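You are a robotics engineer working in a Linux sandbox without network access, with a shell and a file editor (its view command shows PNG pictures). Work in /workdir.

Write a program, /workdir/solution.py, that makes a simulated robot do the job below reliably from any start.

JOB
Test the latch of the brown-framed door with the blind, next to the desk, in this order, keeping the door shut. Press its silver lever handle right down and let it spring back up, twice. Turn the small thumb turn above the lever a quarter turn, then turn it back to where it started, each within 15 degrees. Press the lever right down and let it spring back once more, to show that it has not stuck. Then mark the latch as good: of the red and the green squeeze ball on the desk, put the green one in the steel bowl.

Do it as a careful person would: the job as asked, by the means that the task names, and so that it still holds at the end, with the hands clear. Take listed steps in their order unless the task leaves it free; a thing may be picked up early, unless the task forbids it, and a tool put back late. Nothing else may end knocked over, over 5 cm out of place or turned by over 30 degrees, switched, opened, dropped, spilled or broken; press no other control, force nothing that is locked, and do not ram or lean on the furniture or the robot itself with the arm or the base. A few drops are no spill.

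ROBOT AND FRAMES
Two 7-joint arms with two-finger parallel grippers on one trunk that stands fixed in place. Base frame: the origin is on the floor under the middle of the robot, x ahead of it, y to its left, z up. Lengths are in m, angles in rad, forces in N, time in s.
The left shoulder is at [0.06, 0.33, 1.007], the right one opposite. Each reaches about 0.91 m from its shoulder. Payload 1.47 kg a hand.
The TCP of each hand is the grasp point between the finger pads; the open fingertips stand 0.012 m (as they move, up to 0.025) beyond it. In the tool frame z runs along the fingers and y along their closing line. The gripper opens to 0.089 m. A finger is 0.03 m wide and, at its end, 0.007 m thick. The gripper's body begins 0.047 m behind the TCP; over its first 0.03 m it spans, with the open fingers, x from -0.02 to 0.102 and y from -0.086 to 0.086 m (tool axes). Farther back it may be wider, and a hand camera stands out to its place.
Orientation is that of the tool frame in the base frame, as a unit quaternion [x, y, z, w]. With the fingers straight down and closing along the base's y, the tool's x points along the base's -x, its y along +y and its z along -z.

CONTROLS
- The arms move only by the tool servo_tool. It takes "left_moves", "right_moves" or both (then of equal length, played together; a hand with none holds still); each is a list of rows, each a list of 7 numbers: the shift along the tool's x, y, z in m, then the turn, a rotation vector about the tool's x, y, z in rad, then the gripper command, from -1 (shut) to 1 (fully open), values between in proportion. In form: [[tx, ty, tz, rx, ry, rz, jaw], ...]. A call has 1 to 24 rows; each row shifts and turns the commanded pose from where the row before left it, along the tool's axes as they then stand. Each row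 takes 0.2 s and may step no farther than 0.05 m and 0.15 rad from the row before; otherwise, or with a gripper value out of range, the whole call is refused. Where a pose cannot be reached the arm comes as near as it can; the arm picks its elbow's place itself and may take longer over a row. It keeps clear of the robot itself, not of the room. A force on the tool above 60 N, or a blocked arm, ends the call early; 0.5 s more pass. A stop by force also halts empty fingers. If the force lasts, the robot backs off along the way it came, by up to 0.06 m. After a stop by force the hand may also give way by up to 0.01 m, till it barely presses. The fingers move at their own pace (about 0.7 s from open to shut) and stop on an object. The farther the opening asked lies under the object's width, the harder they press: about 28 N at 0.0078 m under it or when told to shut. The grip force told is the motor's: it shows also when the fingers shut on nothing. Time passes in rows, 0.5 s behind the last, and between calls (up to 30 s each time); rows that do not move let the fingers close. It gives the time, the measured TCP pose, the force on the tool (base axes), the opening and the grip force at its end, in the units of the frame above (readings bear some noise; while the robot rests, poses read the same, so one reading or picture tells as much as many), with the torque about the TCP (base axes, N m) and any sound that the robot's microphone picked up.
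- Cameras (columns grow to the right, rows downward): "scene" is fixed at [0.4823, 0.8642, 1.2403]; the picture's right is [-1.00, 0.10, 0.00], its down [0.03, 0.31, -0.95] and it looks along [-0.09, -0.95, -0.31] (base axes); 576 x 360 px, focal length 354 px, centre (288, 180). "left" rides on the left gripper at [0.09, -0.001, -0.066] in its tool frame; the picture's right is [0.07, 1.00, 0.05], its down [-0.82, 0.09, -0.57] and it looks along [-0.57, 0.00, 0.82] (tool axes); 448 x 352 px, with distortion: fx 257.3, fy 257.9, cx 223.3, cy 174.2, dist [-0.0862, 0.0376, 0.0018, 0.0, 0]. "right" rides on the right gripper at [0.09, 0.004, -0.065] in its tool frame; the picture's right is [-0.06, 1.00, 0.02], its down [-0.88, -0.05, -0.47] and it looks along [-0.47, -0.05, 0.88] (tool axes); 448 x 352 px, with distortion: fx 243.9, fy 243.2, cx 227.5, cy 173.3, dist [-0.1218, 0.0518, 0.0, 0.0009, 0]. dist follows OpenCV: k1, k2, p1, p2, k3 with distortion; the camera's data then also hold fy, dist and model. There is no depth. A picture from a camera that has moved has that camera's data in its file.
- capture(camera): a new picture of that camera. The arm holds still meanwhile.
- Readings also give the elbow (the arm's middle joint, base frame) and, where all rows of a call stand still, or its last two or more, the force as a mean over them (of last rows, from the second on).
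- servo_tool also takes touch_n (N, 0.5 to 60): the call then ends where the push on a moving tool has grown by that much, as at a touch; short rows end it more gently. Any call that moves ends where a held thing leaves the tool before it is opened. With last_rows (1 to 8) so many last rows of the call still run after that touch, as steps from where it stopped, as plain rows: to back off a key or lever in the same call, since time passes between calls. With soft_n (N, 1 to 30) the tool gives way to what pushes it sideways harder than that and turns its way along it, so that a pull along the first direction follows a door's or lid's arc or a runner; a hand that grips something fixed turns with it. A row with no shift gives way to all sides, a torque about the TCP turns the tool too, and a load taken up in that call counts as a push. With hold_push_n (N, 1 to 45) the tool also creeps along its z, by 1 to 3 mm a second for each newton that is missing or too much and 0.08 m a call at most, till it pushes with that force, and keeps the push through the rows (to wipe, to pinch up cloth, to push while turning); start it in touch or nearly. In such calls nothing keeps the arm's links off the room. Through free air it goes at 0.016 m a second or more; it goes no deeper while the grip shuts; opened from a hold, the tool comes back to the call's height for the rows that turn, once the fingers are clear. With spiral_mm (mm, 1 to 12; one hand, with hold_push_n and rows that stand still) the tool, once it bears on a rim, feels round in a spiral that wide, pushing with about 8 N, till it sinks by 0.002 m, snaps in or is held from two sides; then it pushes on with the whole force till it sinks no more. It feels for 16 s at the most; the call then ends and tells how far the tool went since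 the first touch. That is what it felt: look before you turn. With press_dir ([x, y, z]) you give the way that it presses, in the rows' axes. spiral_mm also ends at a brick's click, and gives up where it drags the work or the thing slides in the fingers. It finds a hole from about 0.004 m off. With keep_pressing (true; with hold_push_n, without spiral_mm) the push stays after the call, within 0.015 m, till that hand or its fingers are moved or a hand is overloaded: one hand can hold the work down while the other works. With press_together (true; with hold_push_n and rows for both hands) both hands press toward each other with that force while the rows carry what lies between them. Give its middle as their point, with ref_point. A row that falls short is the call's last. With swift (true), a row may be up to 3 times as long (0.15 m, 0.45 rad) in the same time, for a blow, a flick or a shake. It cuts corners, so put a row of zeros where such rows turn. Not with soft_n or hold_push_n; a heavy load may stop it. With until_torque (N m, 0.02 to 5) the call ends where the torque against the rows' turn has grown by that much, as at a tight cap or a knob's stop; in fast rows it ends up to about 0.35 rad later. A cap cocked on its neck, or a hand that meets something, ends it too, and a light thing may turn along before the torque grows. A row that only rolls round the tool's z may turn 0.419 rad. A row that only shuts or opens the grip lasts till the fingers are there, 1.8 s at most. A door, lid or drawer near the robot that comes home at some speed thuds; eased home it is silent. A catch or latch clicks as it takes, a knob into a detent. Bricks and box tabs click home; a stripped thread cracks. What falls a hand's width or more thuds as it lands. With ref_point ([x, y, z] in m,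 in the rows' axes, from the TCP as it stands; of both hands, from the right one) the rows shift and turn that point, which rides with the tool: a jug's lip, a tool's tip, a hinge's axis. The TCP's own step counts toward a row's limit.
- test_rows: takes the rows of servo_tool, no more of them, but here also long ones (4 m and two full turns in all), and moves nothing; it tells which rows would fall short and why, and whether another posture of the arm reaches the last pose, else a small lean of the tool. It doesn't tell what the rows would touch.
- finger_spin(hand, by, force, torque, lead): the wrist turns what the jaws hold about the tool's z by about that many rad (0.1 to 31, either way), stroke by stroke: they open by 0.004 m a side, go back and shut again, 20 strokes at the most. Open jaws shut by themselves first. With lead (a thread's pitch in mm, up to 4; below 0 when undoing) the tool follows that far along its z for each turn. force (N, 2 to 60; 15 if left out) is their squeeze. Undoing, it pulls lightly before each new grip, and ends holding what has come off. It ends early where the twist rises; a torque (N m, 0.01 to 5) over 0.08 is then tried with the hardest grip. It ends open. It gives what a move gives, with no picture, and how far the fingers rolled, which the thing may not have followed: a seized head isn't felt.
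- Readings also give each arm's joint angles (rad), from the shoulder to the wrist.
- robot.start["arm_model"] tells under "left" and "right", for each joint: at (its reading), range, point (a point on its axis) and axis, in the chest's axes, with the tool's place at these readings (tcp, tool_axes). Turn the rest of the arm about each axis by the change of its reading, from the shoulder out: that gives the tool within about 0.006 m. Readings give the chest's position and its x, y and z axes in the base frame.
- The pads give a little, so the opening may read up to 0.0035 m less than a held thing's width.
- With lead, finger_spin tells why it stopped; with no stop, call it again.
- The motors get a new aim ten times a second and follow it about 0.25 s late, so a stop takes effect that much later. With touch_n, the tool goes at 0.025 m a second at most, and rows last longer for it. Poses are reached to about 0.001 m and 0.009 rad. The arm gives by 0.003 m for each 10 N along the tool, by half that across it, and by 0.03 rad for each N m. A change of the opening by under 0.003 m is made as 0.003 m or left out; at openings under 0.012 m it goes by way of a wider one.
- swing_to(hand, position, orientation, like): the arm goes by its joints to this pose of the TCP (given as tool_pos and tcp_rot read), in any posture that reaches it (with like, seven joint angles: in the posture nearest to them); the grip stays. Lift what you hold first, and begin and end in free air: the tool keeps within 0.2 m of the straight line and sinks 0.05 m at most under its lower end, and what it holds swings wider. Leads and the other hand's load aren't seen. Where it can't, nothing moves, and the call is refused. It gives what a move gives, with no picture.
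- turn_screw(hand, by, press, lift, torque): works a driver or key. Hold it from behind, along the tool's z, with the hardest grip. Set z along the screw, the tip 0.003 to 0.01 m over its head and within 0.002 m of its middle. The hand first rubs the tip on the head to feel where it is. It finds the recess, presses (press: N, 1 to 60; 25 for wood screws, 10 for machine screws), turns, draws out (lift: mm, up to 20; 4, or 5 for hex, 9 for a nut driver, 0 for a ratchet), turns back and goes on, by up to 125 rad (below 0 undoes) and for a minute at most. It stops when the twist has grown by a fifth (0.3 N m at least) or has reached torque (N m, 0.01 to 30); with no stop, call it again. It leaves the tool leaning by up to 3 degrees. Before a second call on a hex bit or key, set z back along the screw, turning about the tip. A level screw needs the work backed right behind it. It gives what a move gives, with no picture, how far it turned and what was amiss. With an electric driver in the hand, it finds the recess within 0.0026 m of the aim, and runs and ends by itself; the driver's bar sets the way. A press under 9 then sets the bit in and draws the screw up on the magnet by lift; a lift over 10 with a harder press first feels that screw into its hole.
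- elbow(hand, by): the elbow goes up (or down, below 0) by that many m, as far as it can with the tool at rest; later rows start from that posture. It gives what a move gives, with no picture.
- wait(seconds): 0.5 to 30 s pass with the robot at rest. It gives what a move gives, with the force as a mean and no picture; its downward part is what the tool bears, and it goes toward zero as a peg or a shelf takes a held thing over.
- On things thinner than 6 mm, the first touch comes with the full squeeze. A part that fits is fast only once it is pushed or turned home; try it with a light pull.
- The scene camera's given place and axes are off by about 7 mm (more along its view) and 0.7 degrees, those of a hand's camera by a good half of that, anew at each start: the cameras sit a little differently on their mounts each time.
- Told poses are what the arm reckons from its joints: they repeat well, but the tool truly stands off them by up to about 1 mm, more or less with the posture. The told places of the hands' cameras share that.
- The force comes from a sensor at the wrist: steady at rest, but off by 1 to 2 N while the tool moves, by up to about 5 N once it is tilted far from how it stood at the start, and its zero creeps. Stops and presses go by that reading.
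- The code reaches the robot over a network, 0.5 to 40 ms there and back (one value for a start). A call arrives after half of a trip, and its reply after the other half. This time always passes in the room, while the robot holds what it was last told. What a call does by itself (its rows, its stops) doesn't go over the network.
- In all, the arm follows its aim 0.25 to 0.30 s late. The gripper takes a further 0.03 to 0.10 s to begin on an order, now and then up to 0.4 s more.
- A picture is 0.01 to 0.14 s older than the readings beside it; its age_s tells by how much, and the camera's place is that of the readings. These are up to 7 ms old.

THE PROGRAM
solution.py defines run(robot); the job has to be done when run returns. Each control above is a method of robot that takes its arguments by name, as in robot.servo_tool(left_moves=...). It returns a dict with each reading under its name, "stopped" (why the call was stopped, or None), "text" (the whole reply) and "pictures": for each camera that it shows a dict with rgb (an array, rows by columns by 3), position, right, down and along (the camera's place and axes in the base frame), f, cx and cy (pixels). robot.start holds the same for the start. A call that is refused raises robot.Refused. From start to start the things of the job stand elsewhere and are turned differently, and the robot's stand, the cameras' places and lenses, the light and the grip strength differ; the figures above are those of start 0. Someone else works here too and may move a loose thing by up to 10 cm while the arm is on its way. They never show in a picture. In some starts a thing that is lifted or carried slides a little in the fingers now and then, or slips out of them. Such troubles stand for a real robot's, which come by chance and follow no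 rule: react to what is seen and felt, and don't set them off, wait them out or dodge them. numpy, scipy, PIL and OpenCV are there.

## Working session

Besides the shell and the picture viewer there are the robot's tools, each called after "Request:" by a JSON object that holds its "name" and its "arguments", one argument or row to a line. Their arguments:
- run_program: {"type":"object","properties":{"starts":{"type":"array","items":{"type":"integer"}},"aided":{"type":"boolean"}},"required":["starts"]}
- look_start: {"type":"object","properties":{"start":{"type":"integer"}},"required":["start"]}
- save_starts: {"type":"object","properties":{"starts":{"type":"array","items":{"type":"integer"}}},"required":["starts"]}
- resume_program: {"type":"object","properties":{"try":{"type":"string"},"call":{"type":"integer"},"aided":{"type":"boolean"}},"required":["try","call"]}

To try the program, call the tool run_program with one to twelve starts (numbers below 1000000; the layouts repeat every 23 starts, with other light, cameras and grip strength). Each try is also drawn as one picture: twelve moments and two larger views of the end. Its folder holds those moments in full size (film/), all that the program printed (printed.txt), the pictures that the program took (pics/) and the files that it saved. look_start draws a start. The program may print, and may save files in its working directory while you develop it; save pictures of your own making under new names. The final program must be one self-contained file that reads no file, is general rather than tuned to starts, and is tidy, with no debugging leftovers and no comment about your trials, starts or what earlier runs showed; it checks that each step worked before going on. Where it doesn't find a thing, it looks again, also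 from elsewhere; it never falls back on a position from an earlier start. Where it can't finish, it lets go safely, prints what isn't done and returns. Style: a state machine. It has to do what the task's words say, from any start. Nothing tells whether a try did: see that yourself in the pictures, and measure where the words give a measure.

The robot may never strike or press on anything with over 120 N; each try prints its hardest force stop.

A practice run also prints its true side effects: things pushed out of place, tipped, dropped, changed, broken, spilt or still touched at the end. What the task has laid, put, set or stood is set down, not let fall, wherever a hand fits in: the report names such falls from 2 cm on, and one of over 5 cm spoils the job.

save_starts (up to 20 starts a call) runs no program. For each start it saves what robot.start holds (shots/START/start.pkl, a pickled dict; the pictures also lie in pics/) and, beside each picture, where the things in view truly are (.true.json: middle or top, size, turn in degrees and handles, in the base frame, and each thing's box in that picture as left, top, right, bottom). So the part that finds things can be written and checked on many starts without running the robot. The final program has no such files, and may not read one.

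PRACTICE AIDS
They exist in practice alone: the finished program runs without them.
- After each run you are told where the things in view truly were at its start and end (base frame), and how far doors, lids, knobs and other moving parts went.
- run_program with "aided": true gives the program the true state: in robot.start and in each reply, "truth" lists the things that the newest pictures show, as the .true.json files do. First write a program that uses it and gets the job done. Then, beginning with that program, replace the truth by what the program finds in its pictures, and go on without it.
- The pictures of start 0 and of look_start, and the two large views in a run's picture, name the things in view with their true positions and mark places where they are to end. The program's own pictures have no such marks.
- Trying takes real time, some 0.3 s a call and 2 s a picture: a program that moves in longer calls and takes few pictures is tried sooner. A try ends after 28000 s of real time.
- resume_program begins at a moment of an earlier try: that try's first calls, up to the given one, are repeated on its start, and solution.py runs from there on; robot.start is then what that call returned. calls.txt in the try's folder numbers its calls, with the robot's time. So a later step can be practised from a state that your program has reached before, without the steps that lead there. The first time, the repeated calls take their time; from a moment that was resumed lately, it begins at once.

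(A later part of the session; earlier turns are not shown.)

Request:
{"name": "run_program", "arguments": {
  "starts": [9,10,11,12,13,14,15,16,17,18,19]
}}

```text
start 9: the program ran to its end; ended at 180 s after 138 calls; force stops 0; side effects: none; picture: runs/009_start9/film.png
truly, at the start (base frame, m): courtyard door lever middle [0.439, -0.474, 1.179], turned to -0.0 degrees (shut 0.0, open 40.0); courtyard door thumb turn middle [0.53, -0.464, 1.255], turned to -0.0 degrees (shut 0.0, open 90.0); green squeeze ball middle [0.435, 0.238, 0.896]; steel finger bath bowl middle [0.678, 0.008, 0.894], turned -42.0 degrees; red squeeze ball middle [0.55, 0.366, 0.896]
truly, at the end (base frame, m): courtyard door lever middle [0.439, -0.474, 1.179], turned to -0.0 degrees (shut 0.0, open 40.0); courtyard door thumb turn middle [0.53, -0.464, 1.255], turned to -0.0 degrees (shut 0.0, open 90.0); green squeeze ball middle [0.677, 0.006, 0.901]; steel finger bath bowl middle [0.678, 0.008, 0.894], turned -42.0 degrees; courtyard door middle [0.288, -0.738, 1.284], turned to 0.0 degrees (shut 0.0, open 80.0)
truly, parts that move: courtyard door lever turns from 0 (shut) to 40 (open) degrees: -0 at the start, -0 to 40 on the way, -0 at the end; courtyard door thumb turn turns from 0 (shut) to 90 (open) degrees: -0 at the start, -0 to 89.9 on the way, -0 at the end; courtyard door turns from 0 (shut) to 80 (open) degrees: 0 at the start, 0 to 0 on the way, 0 at the end
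813892795190054
turned None [-2.9 -2.7  0.9] [0.18 0.31 0.02] 0.0087 0.0087 1
Quarter turn of the thumb turn: turned by 90 degrees.
-- RETURN_THUMB 94.3 right
turned None [-1.  -1.4  0.5] [ 0.04  0.19 -0.09] 0.0087 0.0087 1
Turning the thumb turn back: seen 0 degrees from where it started.
-- PRESS_LEVER 104.0 right
reach right 1.87 [-0.2  -0.63  0.43  2.53  1.62 -1.06 -1.15] [ 0.57 -0.82  0.  ] [0. 0. 1.]
    [ 88.2  -6.2 -21.2] 19.3 10.9 -0.4 6.0 0
    [ 86.9  -6.  -26.4] 22.7 12.0 -0.2 6.1 0
    [ 86.   -6.  -30.2] 25.1 13.6 -1.9 7.3 0
    [ 84.1  -5.8 -34.9] 28.3 14.3 -2.5 7.7 0
    [ 82.7  -6.  -39.6] 31.3 15.7 -2.7 8.1 0
    [ 81.4  -6.  -42.2] 33.1 16.4 -3.2 7.9 0
    [ 80.3  -5.9 -44.2] 34.6 17.0 -4.6 8.1 0
    [ 79.3  -6.  -46. ] 35.8 17.4 -5.1 8.5 0
    [ 78.7  -5.9 -47.5] 36.8 18.2 -5.2 9.2 0
    [ 77.8  -6.1 -49.6] 38.2 18.5 -4.9 9.5 0
    [ 76.6  -6.  -51.7] 39.7 21.4 -7.1 9.6 0
    [ 75.7  -6.1 -53. ] 40.7 21.8 -7.4 10.3 0
    [ 74.9  -6.2 -54.7] 41.8 22.1 -6.6 10.8 1
    [ 73.7  -6.1 -56.4] 43.1 23.2 -6.5 11.2 0
    [ 73.2  -6.2 -57. ] 43.6 27.1 -7.6 12.7 0
    [ 73.2  -6.3 -57.1] 43.6 32.2 -8.9 15.0 0
Last press of the lever: stop felt at 44 degrees and 32 N, seen back at -11 degrees.
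-- LEAVE_DOOR 125.4 right
-- FIND_THINGS 130.5 right
reach left 1.84 [ 0.71 -1.22 -0.67  2.72  0.11  0.53 -0.81] [ 0.63 -0.68 -0.39] [ 0.27 -0.28  0.92]
reach left 1.85 [-0.07 -1.06  0.78  2.67 -0.17  0.44  0.95] [ 0.9   0.09 -0.42] [0.42 0.05 0.91]
Green ball at [0.439 0.238 0.892], bowl's rim at [0.676 0.013 0.925].
0.031732988828640306 0.06868466877756133 None
-- PICK_BALL 143.3 right
reach left 1.47 [-1.49 -1.21  0.99  2.06  0.96  1.86  2.29] [ 0.  0. -1.] [-0.97  0.24  0.  ]
ball Thing(centre=array([0.43600937, 0.23530755, 0.89202559]), size=np.float64(0.031732988828640306)) [0.4333074  0.23610121 0.89836361]
ball Thing(centre=array([0.43571806, 0.23603416, 0.89202559]), size=np.float64(0.031732988828640306)) [0.43400816 0.23646185 0.89458944]
grip 0.0515 4.7 [-0.4  0.3  1.4]
-- CARRY_BALL 163.5 left
bowl 0.5514521985155372 [0.67251456 0.00893468 0.92499156] [0.68058317 0.00418249 0.91687132]
-- SET_BALL_DOWN 168.4 left
lowered 0.004148672585786772 stopped in row 22 (left hand): the force on the tool changed by as much as was asked; the commanded pose now lies on the row's line, as far along as the tool got [0.1 0.4 1.8]
-- CHECK_BALL 178.2 left
The ball lies 6 mm from the middle of the bowl.
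Done: the latch is tested and the green ball lies in the bowl.

start 10: the program ran to its end; ended at 173 s after 126 calls; force stops 0; side effects: none; picture: runs/009_start10/film.png
truly, at the start (base frame, m): courtyard door lever middle [0.48, -0.253, 0.966], turned to -0.0 degrees (shut 0.0, open 40.0); courtyard door thumb turn middle [0.561, -0.242, 1.028], turned to -0.0 degrees (shut 0.0, open 90.0); green squeeze ball middle [0.454, 0.388, 0.737]; steel finger bath bowl middle [0.667, 0.42, 0.73], turned 79.0 degrees; courtyard door middle [0.353, -0.495, 1.051], turned to 0.0 degrees (shut 0.0, open 80.0)
truly, at the end (base frame, m): courtyard door lever middle [0.479, -0.252, 0.966], turned to -0.0 degrees (shut 0.0, open 40.0); courtyard door thumb turn middle [0.56, -0.241, 1.028], turned to -0.0 degrees (shut 0.0, open 90.0); green squeeze ball middle [0.666, 0.424, 0.74]; steel finger bath bowl middle [0.667, 0.421, 0.73], turned 79.0 degrees; red squeeze ball middle [0.553, 0.506, 0.737]; right desk drawer middle [0.613, 0.545, 0.635], slid to 0.0 (shut 0.0, open 0.324); courtyard door middle [0.352, -0.494, 1.051], turned to 0.2 degrees (shut 0.0, open 80.0); laptop lid middle [0.854, 0.771, 0.723], turned to -0.0 degrees (shut 0.0, open 115.0); laptop middle [0.854, 0.771, 0.713], turned -125.0 degrees
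truly, parts that move: courtyard door lever turns from 0 (shut) to 40 (open) degrees: -0 at the start, -0 to 40 on the way, -0 at the end; courtyard door thumb turn turns from 0 (shut) to 90 (open) degrees: -0 at the start, -0 to 90 on the way, -0 at the end; courtyard door turns from 0 (shut) to 80 (open) degrees: 0 at the start, 0 to 0.2 on the way, 0.2 at the end; right desk drawer slides from 0 (shut) to 324 (open) mm: 0 at the start, 0 to 0 on the way, 0 at the end; laptop lid turns from 0 (shut) to 115 (open) degrees: -0 at the start, -0 to -0 on the way, -0 at the end
- TURN_THUMB 72.6 left
reach left 1.97 [ 0.89  0.56  0.21  2.14  0.4  -1.19 -0.28] [ 0.76 -0.65  0.  ] [0. 0. 1.]
touch 0.005135702436138746
turned None [-3.6 -0.3  0.1] [-0.15 -0.04  1.01] 0.0075 0.0075 1
Quarter turn of the thumb turn: turned by 90 degrees.
-- RETURN_THUMB 88.1 left
turned None [-3.9 -1.  -0.1] [-0.07 -0.1   0.15] 0.0075 0.0075 1
Turning the thumb turn back: seen 0 degrees from where it started.
-- PRESS_LEVER 98.7 left
reach left 1.88 [ 1.09  0.68  0.22  1.88  0.61 -1.14 -0.45] [ 0.76 -0.65  0.  ] [0. 0. 1.]
    [ 80.   -6.2 -14.5] 16.1 12.0 -5.1 10.0 0
    [ 78.5  -6.2 -21.4] 21.1 15.0 -7.6 11.2 0
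    [ 77.3  -6.2 -26.4] 24.7 16.3 -7.0 13.5 0
    [ 74.8  -6.2 -33.2] 29.7 19.5 -8.4 14.7 0
    [ 72.8  -6.4 -38.2] 33.4 22.0 -11.1 16.8 0
    [ 71.2  -6.5 -41. ] 35.7 23.2 -11.4 17.5 0
    [ 70.   -6.2 -43.2] 37.4 24.1 -11.5 18.7 0
    [ 69.9  -5.5 -45. ] 38.5 24.4 -10.0 20.6 0
    [ 68.7  -5.6 -47.7] 40.4 26.1 -10.2 21.8 1
    [ 68.2  -4.6 -50.2] 42.0 26.9 -8.9 23.3 0
    [ 68.2  -4.6 -50.3] 42.0 31.6 -9.4 27.5 0
Last press of the lever: stop felt at 42 degrees and 32 N, seen back at -2 degrees.
-- LEAVE_DOOR 115.1 left
-- FIND_THINGS 119.9 left
reach left 1.79 [-0.43 -0.14 -0.8   2.65 -1.86 -1.13  0.69] [ 0.87 -0.29 -0.41] [ 0.4  -0.09  0.91]
reach left 1.76 [ 0.75 -0.08  0.12  2.74  1.68 -1.1  -0.5 ] [ 0.75  0.49 -0.44] [0.35 0.27 0.9 ]
Green ball at [0.45  0.383 0.74 ], bowl's rim at [0.665 0.415 0.751].
0.028542972122856253 0.05904784120566587 Thing(centre=array([0.54928678, 0.50031899, 0.73951434]), size=np.float64(0.02872968805693079))
-- PICK_BALL 138.1 left
reach left 1.75 [-0.08 -0.12 -0.05  2.45 -0.01  0.81 -2.61] [ 0.  0. -1.] [-0.79 -0.61  0.  ]
ball Thing(centre=array([0.45026519, 0.39239946, 0.7397051 ]), size=np.float64(0.028542972122856253)) [0.44824502 0.39076745 0.74545767]
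ball Thing(centre=array([0.45147071, 0.39228821, 0.7397051 ]), size=np.float64(0.028542972122856253)) [0.44929618 0.3908343  0.74374755]
grip 0.0444 4.5 [ 0.2 -0.5  1.4]
-- CARRY_BALL 158.3 left
bowl 0.455769132624159 [0.6663625  0.42548064 0.75072195] [0.66637242 0.42548871 0.75070358]
-- SET_BALL_DOWN 162.1 left
lowered 0.0012949154895546267 stopped in row 20 (left hand): the force on the tool changed by as much as was asked; the commanded pose now lies on the row's line, as far along as the tool got [ 0.5 -0.4  2.2]
-- CHECK_BALL 171.3 left
The ball lies 5 mm from the middle of the bowl.
Done: the latch is tested and the green ball lies in the bowl.

start 11: the program ran to its end; ended at 210 s after 154 calls; force stops 0; side effects: none; picture: runs/009_start11/film.png
truly, at the start (base frame, m): courtyard door lever middle [0.411, -0.544, 1.026], turned to -0.0 degrees (shut 0.0, open 40.0); courtyard door thumb turn middle [0.49, -0.536, 1.091], turned to -0.0 degrees (shut 0.0, open 90.0); green squeeze ball middle [0.41, 0.071, 0.782]; steel finger bath bowl middle [0.605, -0.026, 0.777], turned 0.0 degrees
truly, at the end (base frame, m): green squeeze ball middle [0.612, -0.02, 0.785]; steel finger bath bowl middle [0.608, -0.025, 0.777], turned 0.0 degrees; red squeeze ball middle [0.509, 0.181, 0.782]
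truly, parts that move: courtyard door lever turns from 0 (shut) to 40 (open) degrees: -0 at the start, -0 to 40 on the way, -0 at the end; courtyard door thumb turn turns from 0 (shut) to 90 (open) degrees: -0 at the start, -0 to 90 on the way, -0 at the end; courtyard door turns from 0 (shut) to 80 (open) degrees: 0 at the start, 0 to 0 on the way, 0 at the end; right desk drawer slides from 0 (shut) to 311 (open) mm: 0 at the start, 0 to 0 on the way, 0 at the end
0.    0.   -0.08] 0.0076 0.0076 1
Quarter turn of the thumb turn: turned by 90 degrees.
-- RETURN_THUMB 132.8 right
turned None [1.2 0.2 1. ] [ 0.19  0.18 -0.11] 0.0076 0.0076 1
Turning the thumb turn back: seen 1 degrees from where it started.
-- PRESS_LEVER 142.3 right
reach right 1.05 [ 0.66 -0.43 -0.67  3.02  0.94 -1.52 -0.53] [ 0.58 -0.82  0.  ] [0. 0. 1.]
    [ 75.9  -5.6 -21.1] 21.3 8.1 -1.3 2.6 0
    [ 75.2  -5.4 -25.3] 24.3 8.8 -2.3 2.2 0
    [ 74.3  -5.5 -28.5] 26.7 9.4 -2.3 2.9 0
    [ 73.1  -5.3 -32.3] 29.5 9.7 -2.1 2.9 0
    [ 71.6  -5.4 -35.7] 32.2 10.6 -2.7 3.2 0
    [ 70.8  -5.2 -37.5] 33.6 10.4 -1.7 3.2 0
    [ 69.8  -5.4 -38.9] 34.8 11.5 -4.0 3.7 0
    [ 68.9  -5.1 -41. ] 36.4 11.7 -3.8 3.3 0
    [ 68.4  -5.2 -42.4] 37.5 12.5 -3.7 3.8 0
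    [ 68.   -5.4 -43.6] 38.3 13.2 -3.7 4.6 0
    [ 66.9  -5.4 -45.4] 39.8 13.5 -2.9 4.5 0
    [ 66.4  -5.1 -46.6] 40.7 14.3 -3.6 5.1 0
    [ 65.2  -5.4 -48.4] 42.2 15.1 -5.7 5.1 1
    [ 64.9  -5.4 -48.9] 42.6 19.1 -5.7 6.5 0
    [ 65.   -5.3 -49.1] 42.7 22.6 -5.7 8.3 0
Last press of the lever: stop felt at 43 degrees and 23 N, seen back at -5 degrees.
-- LEAVE_DOOR 161.0 right
-- FIND_THINGS 167.3 right
reach left 1.86 [-0.41 -0.22  0.01  2.62 -1.78 -1.15  0.82] [ 0.48 -0.76 -0.43] [ 0.23 -0.37  0.9 ]
reach left 1.85 [ 0.67 -0.66  0.46  2.76 -1.13  0.69  1.86] [ 0.88 -0.07 -0.47] [ 0.47 -0.04  0.88]
Green ball at [0.407 0.071 0.778], bowl's rim at [ 0.6   -0.023  0.797].
0.02779168202119466 0.05939911582255158 Thing(centre=array([0.50425481, 0.18110544, 0.77841736]), size=np.float64(0.028173945807836265))
-- PICK_BALL 178.8 right
reach left 1.81 [ 0.54 -0.06  0.1   2.26  0.01  0.94  2.61] [ 0.  0. -1.] [-0.39  0.92  0.  ]
ball Thing(centre=array([0.41308101, 0.06569969, 0.77773191]), size=np.float64(0.02779168202119466)) [0.41223685 0.06741382 0.78161266]
ball Thing(centre=array([0.41310433, 0.06487091, 0.77773191]), size=np.float64(0.02779168202119466)) [0.41234414 0.06662243 0.78042355]
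grip 0.0432 3.8 [-0.3  0.2  0.6]
-- CARRY_BALL 196.1 left
bowl 0.5007353676741453 [ 0.61039578 -0.02791473  0.79731019] [ 0.61395596 -0.03384525  0.78912251]
-- SET_BALL_DOWN 199.7 left
lowered 0.001168163800383093 stopped in row 19 (left hand): the force on the tool changed by as much as was asked; the commanded pose now lies on the row's line, as far along as the tool got [0.1 0.3 1.8]
-- CHECK_BALL 208.8 left
The ball lies 7 mm from the middle of the bowl.
Done: the latch is tested and the green ball lies in the bowl.

start 12: the program ran to its end; ended at 205 s after 150 calls; force stops 0; side effects: none; picture: runs/009_start12/film.png
truly, at the start (base frame, m): courtyard door lever middle [0.375, -0.482, 1.193], turned to -0.0 degrees (shut 0.0, open 40.0); courtyard door thumb turn middle [0.466, -0.476, 1.269], turned to -0.0 degrees (shut 0.0, open 90.0); green squeeze ball middle [0.398, 0.23, 0.909]; steel finger bath bowl middle [0.665, 0.182, 0.906], turned 168.0 degrees; red squeeze ball middle [0.517, 0.354, 0.909]
truly, at the end (base frame, m): courtyard door lever middle [0.375, -0.482, 1.193], turned to -0.0 degrees (shut 0.0, open 40.0); courtyard door thumb turn middle [0.466, -0.476, 1.269], turned to -0.0 degrees (shut 0.0, open 90.0); green squeeze ball middle [0.674, 0.181, 0.913]; steel finger bath bowl middle [0.665, 0.182, 0.906], turned 168.0 degrees; red squeeze ball middle [0.517, 0.354, 0.909]; courtyard door middle [0.213, -0.74, 1.298], turned to 0.0 degrees (shut 0.0, open 80.0); right desk drawer middle [0.586, 0.392, 0.786], slid to -0.0 (shut 0.0, open 0.36)
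truly, parts that move: courtyard door lever turns from 0 (shut) to 40 (open) degrees: -0 at the start, -0 to 40 on the way, -0 at the end; courtyard door thumb turn turns from 0 (shut) to 90 (open) degrees: -0 at the start, -0 to 89.1 on the way, -0 at the end; courtyard door turns from 0 (shut) to 80 (open) degrees: 0 at the start, 0 to 0.3 on the way, 0 at the end; right desk drawer slides from 0 (shut) to 360 (open) mm: -0 at the start, -0 to -0 on the way, -0 at the end
 -2.8  0.1] [-0.04 -0.05 -0.15] 0.0088 0.0088 1
Quarter turn of the thumb turn: turned by 89 degrees.
-- RETURN_THUMB 124.5 right
turned None [-2.1 -3.2  0.1] [ 0.11 -0.06  0.02] 0.0088 0.0088 1
Turning the thumb turn back: seen 1 degrees from where it started.
-- PRESS_LEVER 134.2 right
reach right 1.54 [ 0.02 -0.8   0.27  2.58  1.67 -1.17 -1.33] [ 0.55 -0.84  0.  ] [0. 0. 1.]
    [ 87.   -5.6 -25.3] 22.0 5.0 -0.4 1.9 0
    [ 86.3  -5.9 -28.4] 24.0 5.5 -1.7 2.7 0
    [ 84.9  -5.5 -32.8] 26.9 6.1 -1.2 2.9 0
    [ 83.4  -5.6 -37.3] 29.8 6.5 -2.6 2.9 0
    [ 82.7  -5.6 -39.1] 31.0 6.2 -1.3 3.1 0
    [ 81.3  -5.5 -41.6] 32.8 6.3 -1.4 2.9 0
    [ 80.5  -5.4 -43.7] 34.2 7.2 -3.2 3.0 0
    [ 79.6  -5.2 -45.6] 35.5 7.8 -3.8 2.9 0
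    [ 78.7  -5.3 -47.3] 36.7 8.1 -4.2 3.0 0
    [ 77.9  -5.4 -49. ] 37.9 7.7 -3.2 3.2 0
    [ 76.7  -5.3 -50.6] 39.1 7.8 -2.7 3.4 0
    [ 75.9  -5.5 -52.3] 40.2 8.2 -2.9 3.7 0
    [ 74.7  -5.3 -54.1] 41.6 8.3 -2.5 3.8 1
    [ 74.   -5.3 -55.4] 42.5 10.9 -2.7 4.6 0
    [ 73.9  -5.3 -55.5] 42.6 16.5 -4.2 6.4 0
Last press of the lever: stop felt at 43 degrees and 16 N, seen back at -1 degrees.
-- LEAVE_DOOR 154.4 right
-- FIND_THINGS 157.7 right
reach left 1.91 [-0.31 -1.08 -0.18  2.65  0.87  1.06 -1.32] [ 0.73 -0.5  -0.46] [ 0.36 -0.28  0.89]
reach left 1.87 [ 0.12 -0.18  0.2   1.63  0.1   1.7  -2.57] [-0.03 -0.06 -1.  ] [-0.97 -0.24  0.04]
Green ball at [0.396 0.233 0.91 ], bowl's rim at [0.666 0.185 0.934].
0.03222383472392986 0.06888926609453953 Thing(centre=array([0.51761767, 0.35711953, 0.90716359]), size=np.float64(0.032674553361459364))
-- PICK_BALL 166.1 right
reach left 1.66 [ 1.72 -1.   -0.9   2.16 -0.73  1.7  -2.41] [ 0.  0. -1.] [-0.96  0.28  0.  ]
ball Thing(centre=array([0.40145725, 0.23428955, 0.9095288 ]), size=np.float64(0.03222383472392986)) [0.3979945  0.23515407 0.91770608]
ball Thing(centre=array([0.40195197, 0.23397472, 0.9095288 ]), size=np.float64(0.03222383472392986)) [0.39820811 0.2350633  0.91557278]
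grip 0.0516 4.7 [-0.1  0.2  1.3]
-- CARRY_BALL 189.4 left
bowl 0.4905056724621306 [0.66649571 0.18094074 0.93358319] [0.67029577 0.17989876 0.9296169 ]
-- SET_BALL_DOWN 193.6 left
lowered 0.0019466549376179199 stopped in row 22 (left hand): the force on the tool changed by as much as was asked; the commanded pose now lies on the row's line, as far along as the tool got [0.  0.6 2.2]
-- CHECK_BALL 203.4 left
The ball lies 9 mm from the middle of the bowl.
Done: the latch is tested and the green ball lies in the bowl.

start 13: the program ran to its end; ended at 165 s after 121 calls; force stops 0; side effects: none; picture: runs/009_start13/film.png
truly, at the start (base frame, m): courtyard door lever middle [0.31, -0.482, 1.196], turned to -0.0 degrees (shut 0.0, open 40.0); courtyard door thumb turn middle [0.401, -0.479, 1.272], turned to -0.0 degrees (shut 0.0, open 90.0); green squeeze ball middle [0.359, 0.227, 0.909]; steel finger bath bowl middle [0.466, 0.107, 0.909], turned 122.0 degrees; red squeeze ball middle [0.483, 0.345, 0.909]
truly, at the end (base frame, m): courtyard door lever middle [0.31, -0.482, 1.196], turned to -0.0 degrees (shut 0.0, open 40.0); courtyard door thumb turn middle [0.401, -0.479, 1.272], turned to 0.0 degrees (shut 0.0, open 90.0); green squeeze ball middle [0.467, 0.108, 0.914]; steel finger bath bowl middle [0.466, 0.107, 0.909], turned 122.0 degrees; courtyard door middle [0.14, -0.734, 1.301], turned to 0.0 degrees (shut 0.0, open 80.0); red squeeze ball middle [0.483, 0.345, 0.909]; right desk drawer middle [0.553, 0.381, 0.786], slid to -0.0 (shut 0.0, open 0.359)
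truly, parts that move: courtyard door lever turns from 0 (shut) to 40 (open) degrees: -0 at the start, -0 to 40 on the way, -0 at the end; courtyard door thumb turn turns from 0 (shut) to 90 (open) degrees: -0 at the start, -0 to 89.9 on the way, 0 at the end; courtyard door turns from 0 (shut) to 80 (open) degrees: 0 at the start, 0 to 0.1 on the way, 0 at the end; right desk drawer slides from 0 (shut) to 359 (open) mm: -0 at the start, -0 to -0 on the way, -0 at the end
0.637  0.787  1.274  1.25  -2.299  0.96   1.543] [ 0.588  0.994  1.564  1.281 -2.506  1.103  1.402]
reach left 1.52 [ 0.59  0.99  1.56  1.28 -2.51  1.1   1.4 ] [ 0.69 -0.73  0.  ] [0. 0. 1.]
touch -2.404735848088389e-05
turned None [ 0.6 -3.1  1.9] [0.17 0.18 0.19] 0.0089 0.0089 1
Quarter turn of the thumb turn: turned by 90 degrees.
-- RETURN_THUMB 93.0 left
turned None [ 0.7 -2.9  0.8] [0.01 0.02 0.32] 0.0089 0.0089 1
Turning the thumb turn back: seen 0 degrees from where it started.
-- PRESS_LEVER 102.5 left
reach left 1.51 [ 0.91  1.03  1.34  0.88 -2.4   0.76  1.32] [ 0.51 -0.86  0.  ] [0. 0. 1.]
    [ 86.9  -5.9 -25.2] 22.0 4.0 -1.4 2.2 0
    [ 85.8  -5.6 -29.8] 25.0 4.2 -1.2 2.7 0
    [ 83.7  -5.7 -35.2] 28.6 4.3 0.0 3.4 0
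    [ 81.   -5.5 -42.4] 33.4 5.4 -1.0 3.6 0
    [ 80.1  -5.5 -44.5] 34.8 6.1 -2.3 4.6 0
    [ 78.2  -5.4 -47.9] 37.2 5.9 -1.1 4.6 0
    [ 76.5  -5.6 -51.1] 39.5 6.6 -1.8 4.9 0
    [ 74.9  -5.3 -53.3] 41.2 7.1 -0.9 5.8 1
    [ 74.5  -5.5 -54.2] 41.7 11.0 0.7 8.7 0
    [ 74.6  -6.2 -54.2] 41.7 16.1 1.8 12.8 0
Last press of the lever: stop felt at 42 degrees and 16 N, seen back at -3 degrees.
-- LEAVE_DOOR 118.2 left
-- FIND_THINGS 121.7 left
reach left 1.8 [ 0.39 -0.52 -0.06  1.78 -0.03  1.95  2.58] [-0.07  0.02 -1.  ] [-0.63  0.78  0.06]
reach left 1.88 [ 1.19 -1.09  0.3   2.69 -0.85  1.44  1.53] [ 0.89  0.11 -0.44] [0.44 0.03 0.9 ]
Green ball at [0.356 0.224 0.916], bowl's rim at [0.458 0.108 0.946].
0.03111802429190009 0.06658242463658258 Thing(centre=array([0.48210892, 0.34066232, 0.90765117]), size=np.float64(0.031950236757888356))
-- PICK_BALL 134.3 left
reach left 1.85 [ 0.42 -0.57 -0.06  2.3  -0.03  1.4   2.65] [ 0.  0. -1.] [-0.65  0.76  0.  ]
ball Thing(centre=array([0.36282312, 0.22510255, 0.91564621]), size=np.float64(0.03111802429190009)) [0.36206865 0.22593551 0.91801373]
ball Thing(centre=array([0.36252875, 0.22633693, 0.91564621]), size=np.float64(0.03111802429190009)) [0.36312834 0.22559459 0.91427804]
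grip 0.0492 5.3 [ 0.1 -0.5  1.9]
-- CARRY_BALL 150.9 left
bowl 0.5330308008563217 [0.46877861 0.10699175 0.94580071] [0.47189417 0.10248023 0.93940325]
-- SET_BALL_DOWN 154.0 left
lowered 0.004553877180758725 stopped in row 20 (left hand): the force on the tool changed by as much as was asked; the commanded pose now lies on the row's line, as far along as the tool got [ 0.2 -0.4  2.1]
-- CHECK_BALL 163.2 left
The ball lies 1 mm from the middle of the bowl.
Done: the latch is tested and the green ball lies in the bowl.

start 14: the program ran to its end; ended at 148 s after 108 calls; force stops 0; side effects: none; picture: runs/009_start14/film.png
truly, at the start (base frame, m): courtyard door lever middle [0.784, -0.2, 1.144], turned to -0.0 degrees (shut 0.0, open 40.0); courtyard door thumb turn middle [0.849, -0.139, 1.216], turned to -0.0 degrees (shut 0.0, open 90.0); green squeeze ball middle [0.361, 0.353, 0.872]; steel finger bath bowl middle [0.73, 0.41, 0.867], turned -9.0 degrees
truly, at the end (base frame, m): courtyard door lever middle [0.783, -0.2, 1.144], turned to -0.0 degrees (shut 0.0, open 40.0); courtyard door thumb turn middle [0.848, -0.139, 1.216], turned to -0.0 degrees (shut 0.0, open 90.0); green squeeze ball middle [0.728, 0.414, 0.876]; steel finger bath bowl middle [0.73, 0.41, 0.867], turned -9.0 degrees; courtyard door middle [0.821, -0.495, 1.244], turned to 0.1 degrees (shut 0.0, open 80.0); red squeeze ball middle [0.375, 0.52, 0.872]
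truly, parts that move: courtyard door lever turns from 0 (shut) to 40 (open) degrees: -0 at the start, -0 to 40 on the way, -0 at the end; courtyard door thumb turn turns from 0 (shut) to 90 (open) degrees: -0 at the start, -0 to 90 on the way, -0 at the end; courtyard door turns from 0 (shut) to 80 (open) degrees: 0 at the start, 0 to 0.1 on the way, 0.1 at the end; right desk drawer slides from 0 (shut) to 352 (open) mm: -0 at the start, -0 to -0 on the way, -0 at the end
 42 degrees and 24 N, seen back at 1 degrees.
-- TURN_THUMB 66.9 right
reach right 1.98 [-1.69 -0.95  1.43  1.91 -0.43 -0.4   1.35] [ 1.   -0.09  0.  ] [0. 0. 1.]
touch 0.00656315485452643
turned None [-0.1 -3.6 -0.1] [-0.01  0.03 -0.14] 0.0083 0.0083 1
Quarter turn of the thumb turn: turned by 90 degrees.
-- RETURN_THUMB 82.4 right
turned None [ 1.1 -4.1 -0.5] [-0.03 -0.47  0.12] 0.0083 0.0083 1
Turning the thumb turn back: seen 0 degrees from where it started.
-- PRESS_LEVER 92.2 right
reach right 1.95 [-1.85 -0.87  1.45  1.97 -0.44 -0.6   1.26] [ 1.   -0.09  0.  ] [0. 0. 1.]
    [ 85.7  -6.3 -19.8] 18.8 7.8 -2.1 6.5 0
    [ 83.9  -6.1 -26.9] 23.5 8.8 -1.7 7.7 0
    [ 81.9  -6.4 -33.7] 28.1 10.5 -3.9 9.4 0
    [ 78.9  -6.1 -41. ] 33.2 11.9 -4.3 10.4 0
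    [ 77.6  -5.7 -44.4] 35.5 13.3 -4.4 11.0 0
    [ 75.9  -5.6 -47.6] 37.8 13.5 -3.4 11.5 0
    [ 74.4  -5.3 -50.2] 39.7 15.3 -4.5 12.7 0
    [ 73.   -5.6 -52.7] 41.4 16.4 -5.8 14.0 1
    [ 72.4  -5.4 -53.8] 42.2 18.8 -4.4 17.0 0
    [ 72.3  -5.6 -53.9] 42.3 23.2 -5.8 21.3 0
Last press of the lever: stop felt at 42 degrees and 23 N, seen back at -3 degrees.
-- LEAVE_DOOR 108.2 right
-- FIND_THINGS 111.4 right
reach left 1.92 [ 1.83 -1.21 -0.69  1.59 -0.87  2.4  -2.65] [-0.1  -0.05 -0.99] [-0.95  0.31  0.08]
reach left 1.94 [ 1.85 -1.   -0.97  1.65 -0.74  1.96 -1.76] [-0.05 -0.13 -0.99] [-0.81 -0.58  0.12]
Green ball at [0.364 0.356 0.871], bowl's rim at [0.724 0.412 0.899].
0.03172810123573192 0.0656569203430187 Thing(centre=array([0.37927054, 0.5189509 , 0.88148493]), size=np.float64(0.03089215053086001))
-- PICK_BALL 117.6 right
reach left 1.74 [ 1.38 -1.27 -0.85  2.36 -0.83  1.8  -2.25] [ 0.  0. -1.] [-1.   -0.08  0.  ]
ball Thing(centre=array([0.36669801, 0.35710488, 0.87070363]), size=np.float64(0.03172810123573192)) [0.36448377 0.35692926 0.87588052]
ball Thing(centre=array([0.36697201, 0.356847  , 0.87070363]), size=np.float64(0.03172810123573192)) [0.36469581 0.35669283 0.87426368]
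grip 0.0512 3.8 [-0.2 -0.3  1.2]
-- CARRY_BALL 132.0 left
bowl 0.47370660896957545 [0.72718124 0.41238557 0.89930904] [0.73746165 0.41340925 0.88960172]
-- SET_BALL_DOWN 137.1 left
lowered 0.0030702409716104606 stopped in row 21 (left hand): the force on the tool changed by as much as was asked; the commanded pose now lies on the row's line, as far along as the tool got [-0.3 -0.3  2.1]
-- CHECK_BALL 146.5 left
The ball lies 16 mm from the middle of the bowl.
Done: the latch is tested and the green ball lies in the bowl.

start 15: the program ran to its end; ended at 145 s after 104 calls; force stops 0; side effects: none; picture: runs/009_start15/film.png
truly, at the start (base frame, m): courtyard door lever middle [0.784, -0.205, 1.166], turned to -0.0 degrees (shut 0.0, open 40.0); courtyard door thumb turn middle [0.847, -0.141, 1.241], turned to -0.0 degrees (shut 0.0, open 90.0); green squeeze ball middle [0.337, 0.337, 0.886]; steel finger bath bowl middle [0.544, 0.504, 0.882], turned 4.0 degrees; red squeeze ball middle [0.345, 0.506, 0.886]
truly, at the end (base frame, m): green squeeze ball middle [0.544, 0.511, 0.89]; steel finger bath bowl middle [0.544, 0.504, 0.882], turned 4.0 degrees; courtyard door middle [0.833, -0.501, 1.27], turned to 0.0 degrees (shut 0.0, open 80.0); red squeeze ball middle [0.345, 0.506, 0.886]; right desk drawer middle [0.371, 0.579, 0.765], slid to -0.0 (shut 0.0, open 0.355)
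truly, parts that move: courtyard door lever turns from 0 (shut) to 40 (open) degrees: -0 at the start, -0 to 40 on the way, -0 at the end; courtyard door thumb turn turns from 0 (shut) to 90 (open) degrees: -0 at the start, -0 to 90 on the way, -0 at the end; courtyard door turns from 0 (shut) to 80 (open) degrees: 0 at the start, 0 to 0 on the way, 0 at the end; right desk drawer slides from 0 (shut) to 355 (open) mm: -0 at the start, -0 to -0 on the way, -0 at the end
 at 40 degrees and 26 N, seen back at -12 degrees.
-- TURN_THUMB 59.1 right
reach right 1.88 [-1.77 -0.82  1.51  1.83 -0.41 -0.4   1.22] [ 1.   -0.05  0.  ] [0. 0. 1.]
touch -0.009276899053587213
turned None [1.2 1.1 3.2] [-0.01 -0.01  0.05] 0.0088 0.0088 1
Quarter turn of the thumb turn: turned by 90 degrees.
-- RETURN_THUMB 73.7 right
turned None [-0.8  0.6  2.5] [-0.01 -0.24 -0.03] 0.0088 0.0088 1
Turning the thumb turn back: seen 0 degrees from where it started.
-- PRESS_LEVER 83.1 right
reach right 1.98 [-1.95 -0.68  1.61  1.89 -0.4  -0.56  1.03] [ 1.   -0.05  0.  ] [0. 0. 1.]
    [ 88.   -5.6 -18.2] 17.6 10.1 -2.2 8.8 0
    [ 86.3  -5.7 -25.2] 22.1 12.3 -2.0 10.3 0
    [ 83.9  -5.7 -31.9] 26.7 13.8 -1.9 11.6 0
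    [ 81.4  -6.  -38.1] 30.9 16.1 -3.9 13.4 0
    [ 80.5  -5.8 -40.6] 32.6 16.9 -4.2 14.8 0
    [ 78.8  -5.8 -43.9] 35.0 18.4 -5.3 15.5 0
    [ 77.9  -5.6 -47. ] 36.9 18.7 -5.0 16.4 0
    [ 76.3  -5.6 -49.6] 38.8 19.5 -5.5 17.7 1
    [ 75.2  -5.5 -52. ] 40.4 21.8 -4.0 19.4 0
    [ 76.2  -5.1 -52.9] 40.4 26.1 -5.9 23.3 0
Last press of the lever: stop felt at 40 degrees and 26 N, seen back at -10 degrees.
-- LEAVE_DOOR 99.6 right
-- FIND_THINGS 103.2 right
reach left 1.91 [-1.   -0.6   0.29  1.87  0.22  1.86  2.26] [ 0.02 -0.04 -1.  ] [-0.98  0.19 -0.03]
reach left 1.87 [ 0.51 -1.09  0.32  2.69 -0.74  1.44  1.52] [ 0.6   0.61 -0.52] [0.38 0.35 0.86]
Green ball at [0.337 0.337 0.883], bowl's rim at [0.544 0.505 0.908].
0.03198463557878272 0.06814324265153161 Thing(centre=array([0.344994  , 0.50749551, 0.8859462 ]), size=np.float64(0.031857532968787135))
-- PICK_BALL 112.5 right
reach left 1.78 [-0.74 -0.83  0.51  2.47  0.37  1.45  1.69] [ 0.  0. -1.] [-0.52  0.85  0.  ]
ball Thing(centre=array([0.33741909, 0.34021645, 0.88293669]), size=np.float64(0.03198463557878272)) [0.33628852 0.3419394  0.88787049]
ball Thing(centre=array([0.33786994, 0.33956042, 0.88293669]), size=np.float64(0.03198463557878272)) [0.33685368 0.34115099 0.88573989]
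grip 0.0504 4.9 [0.1 0.1 1.1]
-- CARRY_BALL 130.1 left
bowl 0.4822712805365389 [0.54253265 0.51149513 0.90788166] [0.54556653 0.50929746 0.90232069]
-- SET_BALL_DOWN 134.2 left
lowered 0.0028633279871524975 stopped in row 21 (left hand): the force on the tool changed by as much as was asked; the commanded pose now lies on the row's line, as far along as the tool got [0.  0.3 2.2]
-- CHECK_BALL 143.8 left
The ball lies 14 mm from the middle of the bowl.
Done: the latch is tested and the green ball lies in the bowl.

start 16: the program ran to its end; ended at 216 s after 135 calls; force stops 0; side effects: none; picture: runs/009_start16/film.png
truly, at the start (base frame, m): courtyard door lever middle [0.283, -0.402, 1.014], turned to -0.0 degrees (shut 0.0, open 40.0); courtyard door thumb turn middle [0.362, -0.401, 1.078], turned to -0.0 degrees (shut 0.0, open 90.0); green squeeze ball middle [0.336, 0.212, 0.771]; steel finger bath bowl middle [0.5, 0.17, 0.768], turned 34.0 degrees; courtyard door middle [0.132, -0.618, 1.103], turned to 0.0 degrees (shut 0.0, open 80.0)
truly, at the end (base frame, m): courtyard door lever middle [0.283, -0.402, 1.014], turned to -0.0 degrees (shut 0.0, open 40.0); courtyard door thumb turn middle [0.362, -0.401, 1.078], turned to -0.0 degrees (shut 0.0, open 90.0); green squeeze ball middle [0.336, 0.212, 0.771]; steel finger bath bowl middle [0.5, 0.17, 0.768], turned 34.0 degrees; courtyard door middle [0.132, -0.618, 1.103], turned to 0.0 degrees (shut 0.0, open 80.0)
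truly, parts that move: courtyard door lever turns from 0 (shut) to 40 (open) degrees: -0 at the start, -0 to -0 on the way, -0 at the end; courtyard door thumb turn turns from 0 (shut) to 90 (open) degrees: -0 at the start, -0 to -0 on the way, -0 at the end; courtyard door turns from 0 (shut) to 80 (open) degrees: 0 at the start, 0 to 0 on the way, 0 at the end
.85 [-0.23 -0.44  0.48  1.87 -2.45 -1.07 -0.77] [ 0.44 -0.52 -0.73] [-0.45  0.57 -0.69]
rough Thing(centre=array([ 0.33740348, -0.43009593,  1.07198744]), size=np.float64(0.06607131562614478)) -47.5
-- MEASURE_LATCH 105.1 left
{'left': np.float64(1.1078234110351748), 'right': -inf}
off left [ 2.061 -0.686 -1.026  2.222  2.171  0.428  2.309] [ 0.078  0.147  0.531  2.2   -0.942 -1.177 -0.63 ]
off left [ 2.145 -0.478 -1.299  2.281  2.712  0.712  2.412] [ 0.178  0.343  0.549  2.308 -0.438 -1.215 -0.583]
off left [-0.691 -0.834  1.497  2.166  2.939  0.82  -2.466] [ 0.47   0.405  0.593  2.21  -0.098 -1.051 -0.497]
off left [ 0.443  0.688  1.117  2.082  0.344 -0.956 -0.806] [ 0.762  0.467  0.637  2.111  0.241 -0.887 -0.412]
reach left 1.72 [ 0.76  0.47  0.64  2.11  0.24 -0.89 -0.41] [ 0.38 -0.92 -0.1 ] [ 0.04 -0.09  1.  ]
MEASURE_LATCH: the latch was not recognised from close by
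-- FIND_DOOR 138.4 left
reach left 1.82 [-0.11 -0.76  0.13  2.6  -1.17 -1.03  1.17] [ 0.6  -0.79  0.12] [-0.07  0.09  0.99]
reach left 1.85 [ 0.03 -0.35  0.39  1.8  -2.64 -1.   -0.58] [ 0.44 -0.52 -0.73] [-0.45  0.57 -0.68]
rough Thing(centre=array([ 0.33810398, -0.42599819,  1.07247031]), size=np.float64(0.06530173696140477)) -47.25
-- MEASURE_LATCH 150.7 left
{'left': np.float64(1.1496011834247712), 'right': np.float64(0.2856697440995709)}
reach left 1.71 [ 0.84  0.43  0.54  2.13  0.22 -0.88 -0.35] [ 0.38 -0.92 -0.1 ] [ 0.04 -0.09  1.  ]
MEASURE_LATCH: the latch was not recognised from close by
-- FIND_DOOR 173.0 left
reach left 1.84 [-0.19 -0.78  0.19  2.59 -1.15 -1.06  1.21] [ 0.6  -0.79  0.12] [-0.07  0.09  0.99]
reach left 1.85 [-0.06 -0.36  0.42  1.78 -2.6  -1.05 -0.63] [ 0.44 -0.52 -0.74] [-0.46  0.58 -0.68]
rough Thing(centre=array([ 0.33712501, -0.42041514,  1.0747444 ]), size=np.float64(0.06440215710456133)) -47.75
-- MEASURE_LATCH 186.2 left
{'left': np.float64(1.1779202077497253), 'right': np.float64(0.3828366498300002)}
off left [-0.812  1.246  1.829  2.128 -2.929 -0.225  0.785] [-0.087  0.144  0.541  2.316 -1.273 -1.238 -0.351]
off left [ 1.845  0.86  -1.525  2.136 -0.487 -1.62   0.476] [ 0.206  0.235  0.55   2.262 -0.781 -1.119 -0.346]
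reach left 1.72 [ 0.79  0.42  0.57  2.16  0.2  -0.88 -0.34] [ 0.38 -0.92 -0.1 ] [ 0.04 -0.09  1.  ]
MEASURE_LATCH: the latch was not recognised from close by
Not done: first press of the lever; second press of the lever; quarter turn of the thumb turn; turning the thumb turn back; last press of the lever; putting the green ball in the bowl.

start 17: the program ran to its end; ended at 159 s after 119 calls; force stops 0; side effects: none; picture: runs/009_start17/film.png
truly, at the start (base frame, m): courtyard door lever middle [0.772, -0.243, 1.114], turned to -0.0 degrees (shut 0.0, open 40.0); courtyard door thumb turn middle [0.836, -0.182, 1.185], turned to -0.0 degrees (shut 0.0, open 90.0); green squeeze ball middle [0.347, 0.298, 0.849]; steel finger bath bowl middle [0.707, 0.335, 0.844], turned -83.0 degrees
truly, at the end (base frame, m): courtyard door lever middle [0.771, -0.243, 1.114], turned to -0.0 degrees (shut 0.0, open 40.0); courtyard door thumb turn middle [0.834, -0.182, 1.185], turned to -0.0 degrees (shut 0.0, open 90.0); green squeeze ball middle [0.711, 0.334, 0.853]; steel finger bath bowl middle [0.707, 0.335, 0.844], turned -83.0 degrees; courtyard door middle [0.813, -0.534, 1.212], turned to 0.1 degrees (shut 0.0, open 80.0)
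truly, parts that move: courtyard door lever turns from 0 (shut) to 40 (open) degrees: -0 at the start, -0 to 40 on the way, -0 at the end; courtyard door thumb turn turns from 0 (shut) to 90 (open) degrees: -0 at the start, -0 to 89.9 on the way, -0 at the end; courtyard door turns from 0 (shut) to 80 (open) degrees: 0 at the start, 0 to 0.1 on the way, 0.1 at the end; right desk drawer slides from 0 (shut) to 348 (open) mm: 0 at the start, 0 to 0 on the way, 0 at the end
07  0.  ] [0. 0. 1.]
touch 0.0066461716516301745
turned None [-0.9 -2.8  0.1] [-0.02  0.04  0.05] 0.0084 0.0084 1
Quarter turn of the thumb turn: turned by 90 degrees.
-- RETURN_THUMB 84.3 right
turned None [-1.8 -3.3  0.2] [ 0.01 -0.32 -0.11] 0.0084 0.0084 1
Turning the thumb turn back: seen -1 degrees from where it started.
-- PRESS_LEVER 94.0 right
reach right 1.95 [ 1.21  0.78 -1.58  2.09 -0.31 -0.75  1.03] [ 1.   -0.07  0.  ] [0. 0. 1.]
    [ 86.1  -6.  -15.8] 16.2 14.0 -1.4 10.6 0
    [ 85.5  -6.  -20.8] 19.5 15.7 -2.1 13.1 0
    [ 83.6  -6.  -27. ] 23.7 18.5 -4.7 15.0 0
    [ 81.8  -6.1 -33.1] 27.8 21.0 -5.9 16.8 0
    [ 79.7  -6.1 -38.6] 31.6 23.3 -7.2 18.8 0
    [ 78.5  -6.2 -41. ] 33.3 24.5 -7.4 20.2 0
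    [ 77.3  -6.1 -44.1] 35.4 25.4 -7.0 20.9 0
    [ 77.   -5.4 -46.8] 36.9 26.3 -7.1 22.2 0
    [ 75.3  -5.5 -49.6] 39.0 27.6 -7.8 23.2 0
    [ 74.6  -5.6 -51.3] 40.1 30.2 -8.7 25.5 0
    [ 73.2  -5.2 -53.7] 41.9 32.0 -8.7 26.9 1
    [ 72.6  -5.5 -54.3] 42.4 35.2 -8.7 30.3 0
    [ 72.6  -5.6 -54.5] 42.5 39.9 -10.5 34.3 0
Last press of the lever: stop felt at 43 degrees and 40 N, seen back at -1 degrees.
-- LEAVE_DOOR 113.2 right
-- FIND_THINGS 116.6 right
reach left 1.89 [ 1.99 -1.32 -0.59  1.78 -1.06  2.36 -2.65] [ 0.11  0.02 -0.99] [-0.89  0.45 -0.09]
reach left 1.93 [ 1.93 -1.   -0.87  1.8  -0.84  2.05 -1.71] [ 0.01  0.08 -1.  ] [-0.88 -0.47 -0.05]
Green ball at [0.345 0.296 0.853], bowl's rim at [0.701 0.332 0.874].
0.03080423202160408 0.06777054722081396 Thing(centre=array([0.3564989 , 0.46172646, 0.84726658]), size=np.float64(0.03184259931855433))
-- PICK_BALL 124.3 right
reach left 1.74 [ 1.56 -1.34 -0.84  2.45 -0.85  1.81 -2.22] [ 0.  0. -1.] [-0.99  0.12  0.  ]
ball Thing(centre=array([0.3426497 , 0.29682407, 0.85315765]), size=np.float64(0.03080423202160408)) [0.34205038 0.29688997 0.85462446]
ball Thing(centre=array([0.34254507, 0.29720028, 0.85315765]), size=np.float64(0.03080423202160408)) [0.34282234 0.2971634  0.85272131]
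grip 0.0488 4.4 [0.4 0.1 1.4]
-- CARRY_BALL 142.8 left
bowl 0.489101980190674 [0.69844189 0.33488185 0.87376757] [0.71020095 0.33514794 0.86144989]
-- SET_BALL_DOWN 147.8 left
lowered 0.0005194283897603791 stopped in row 21 (left hand): the force on the tool changed by as much as was asked; the commanded pose now lies on the row's line, as far along as the tool got [ 0.4 -0.3  1.9]
-- CHECK_BALL 157.4 left
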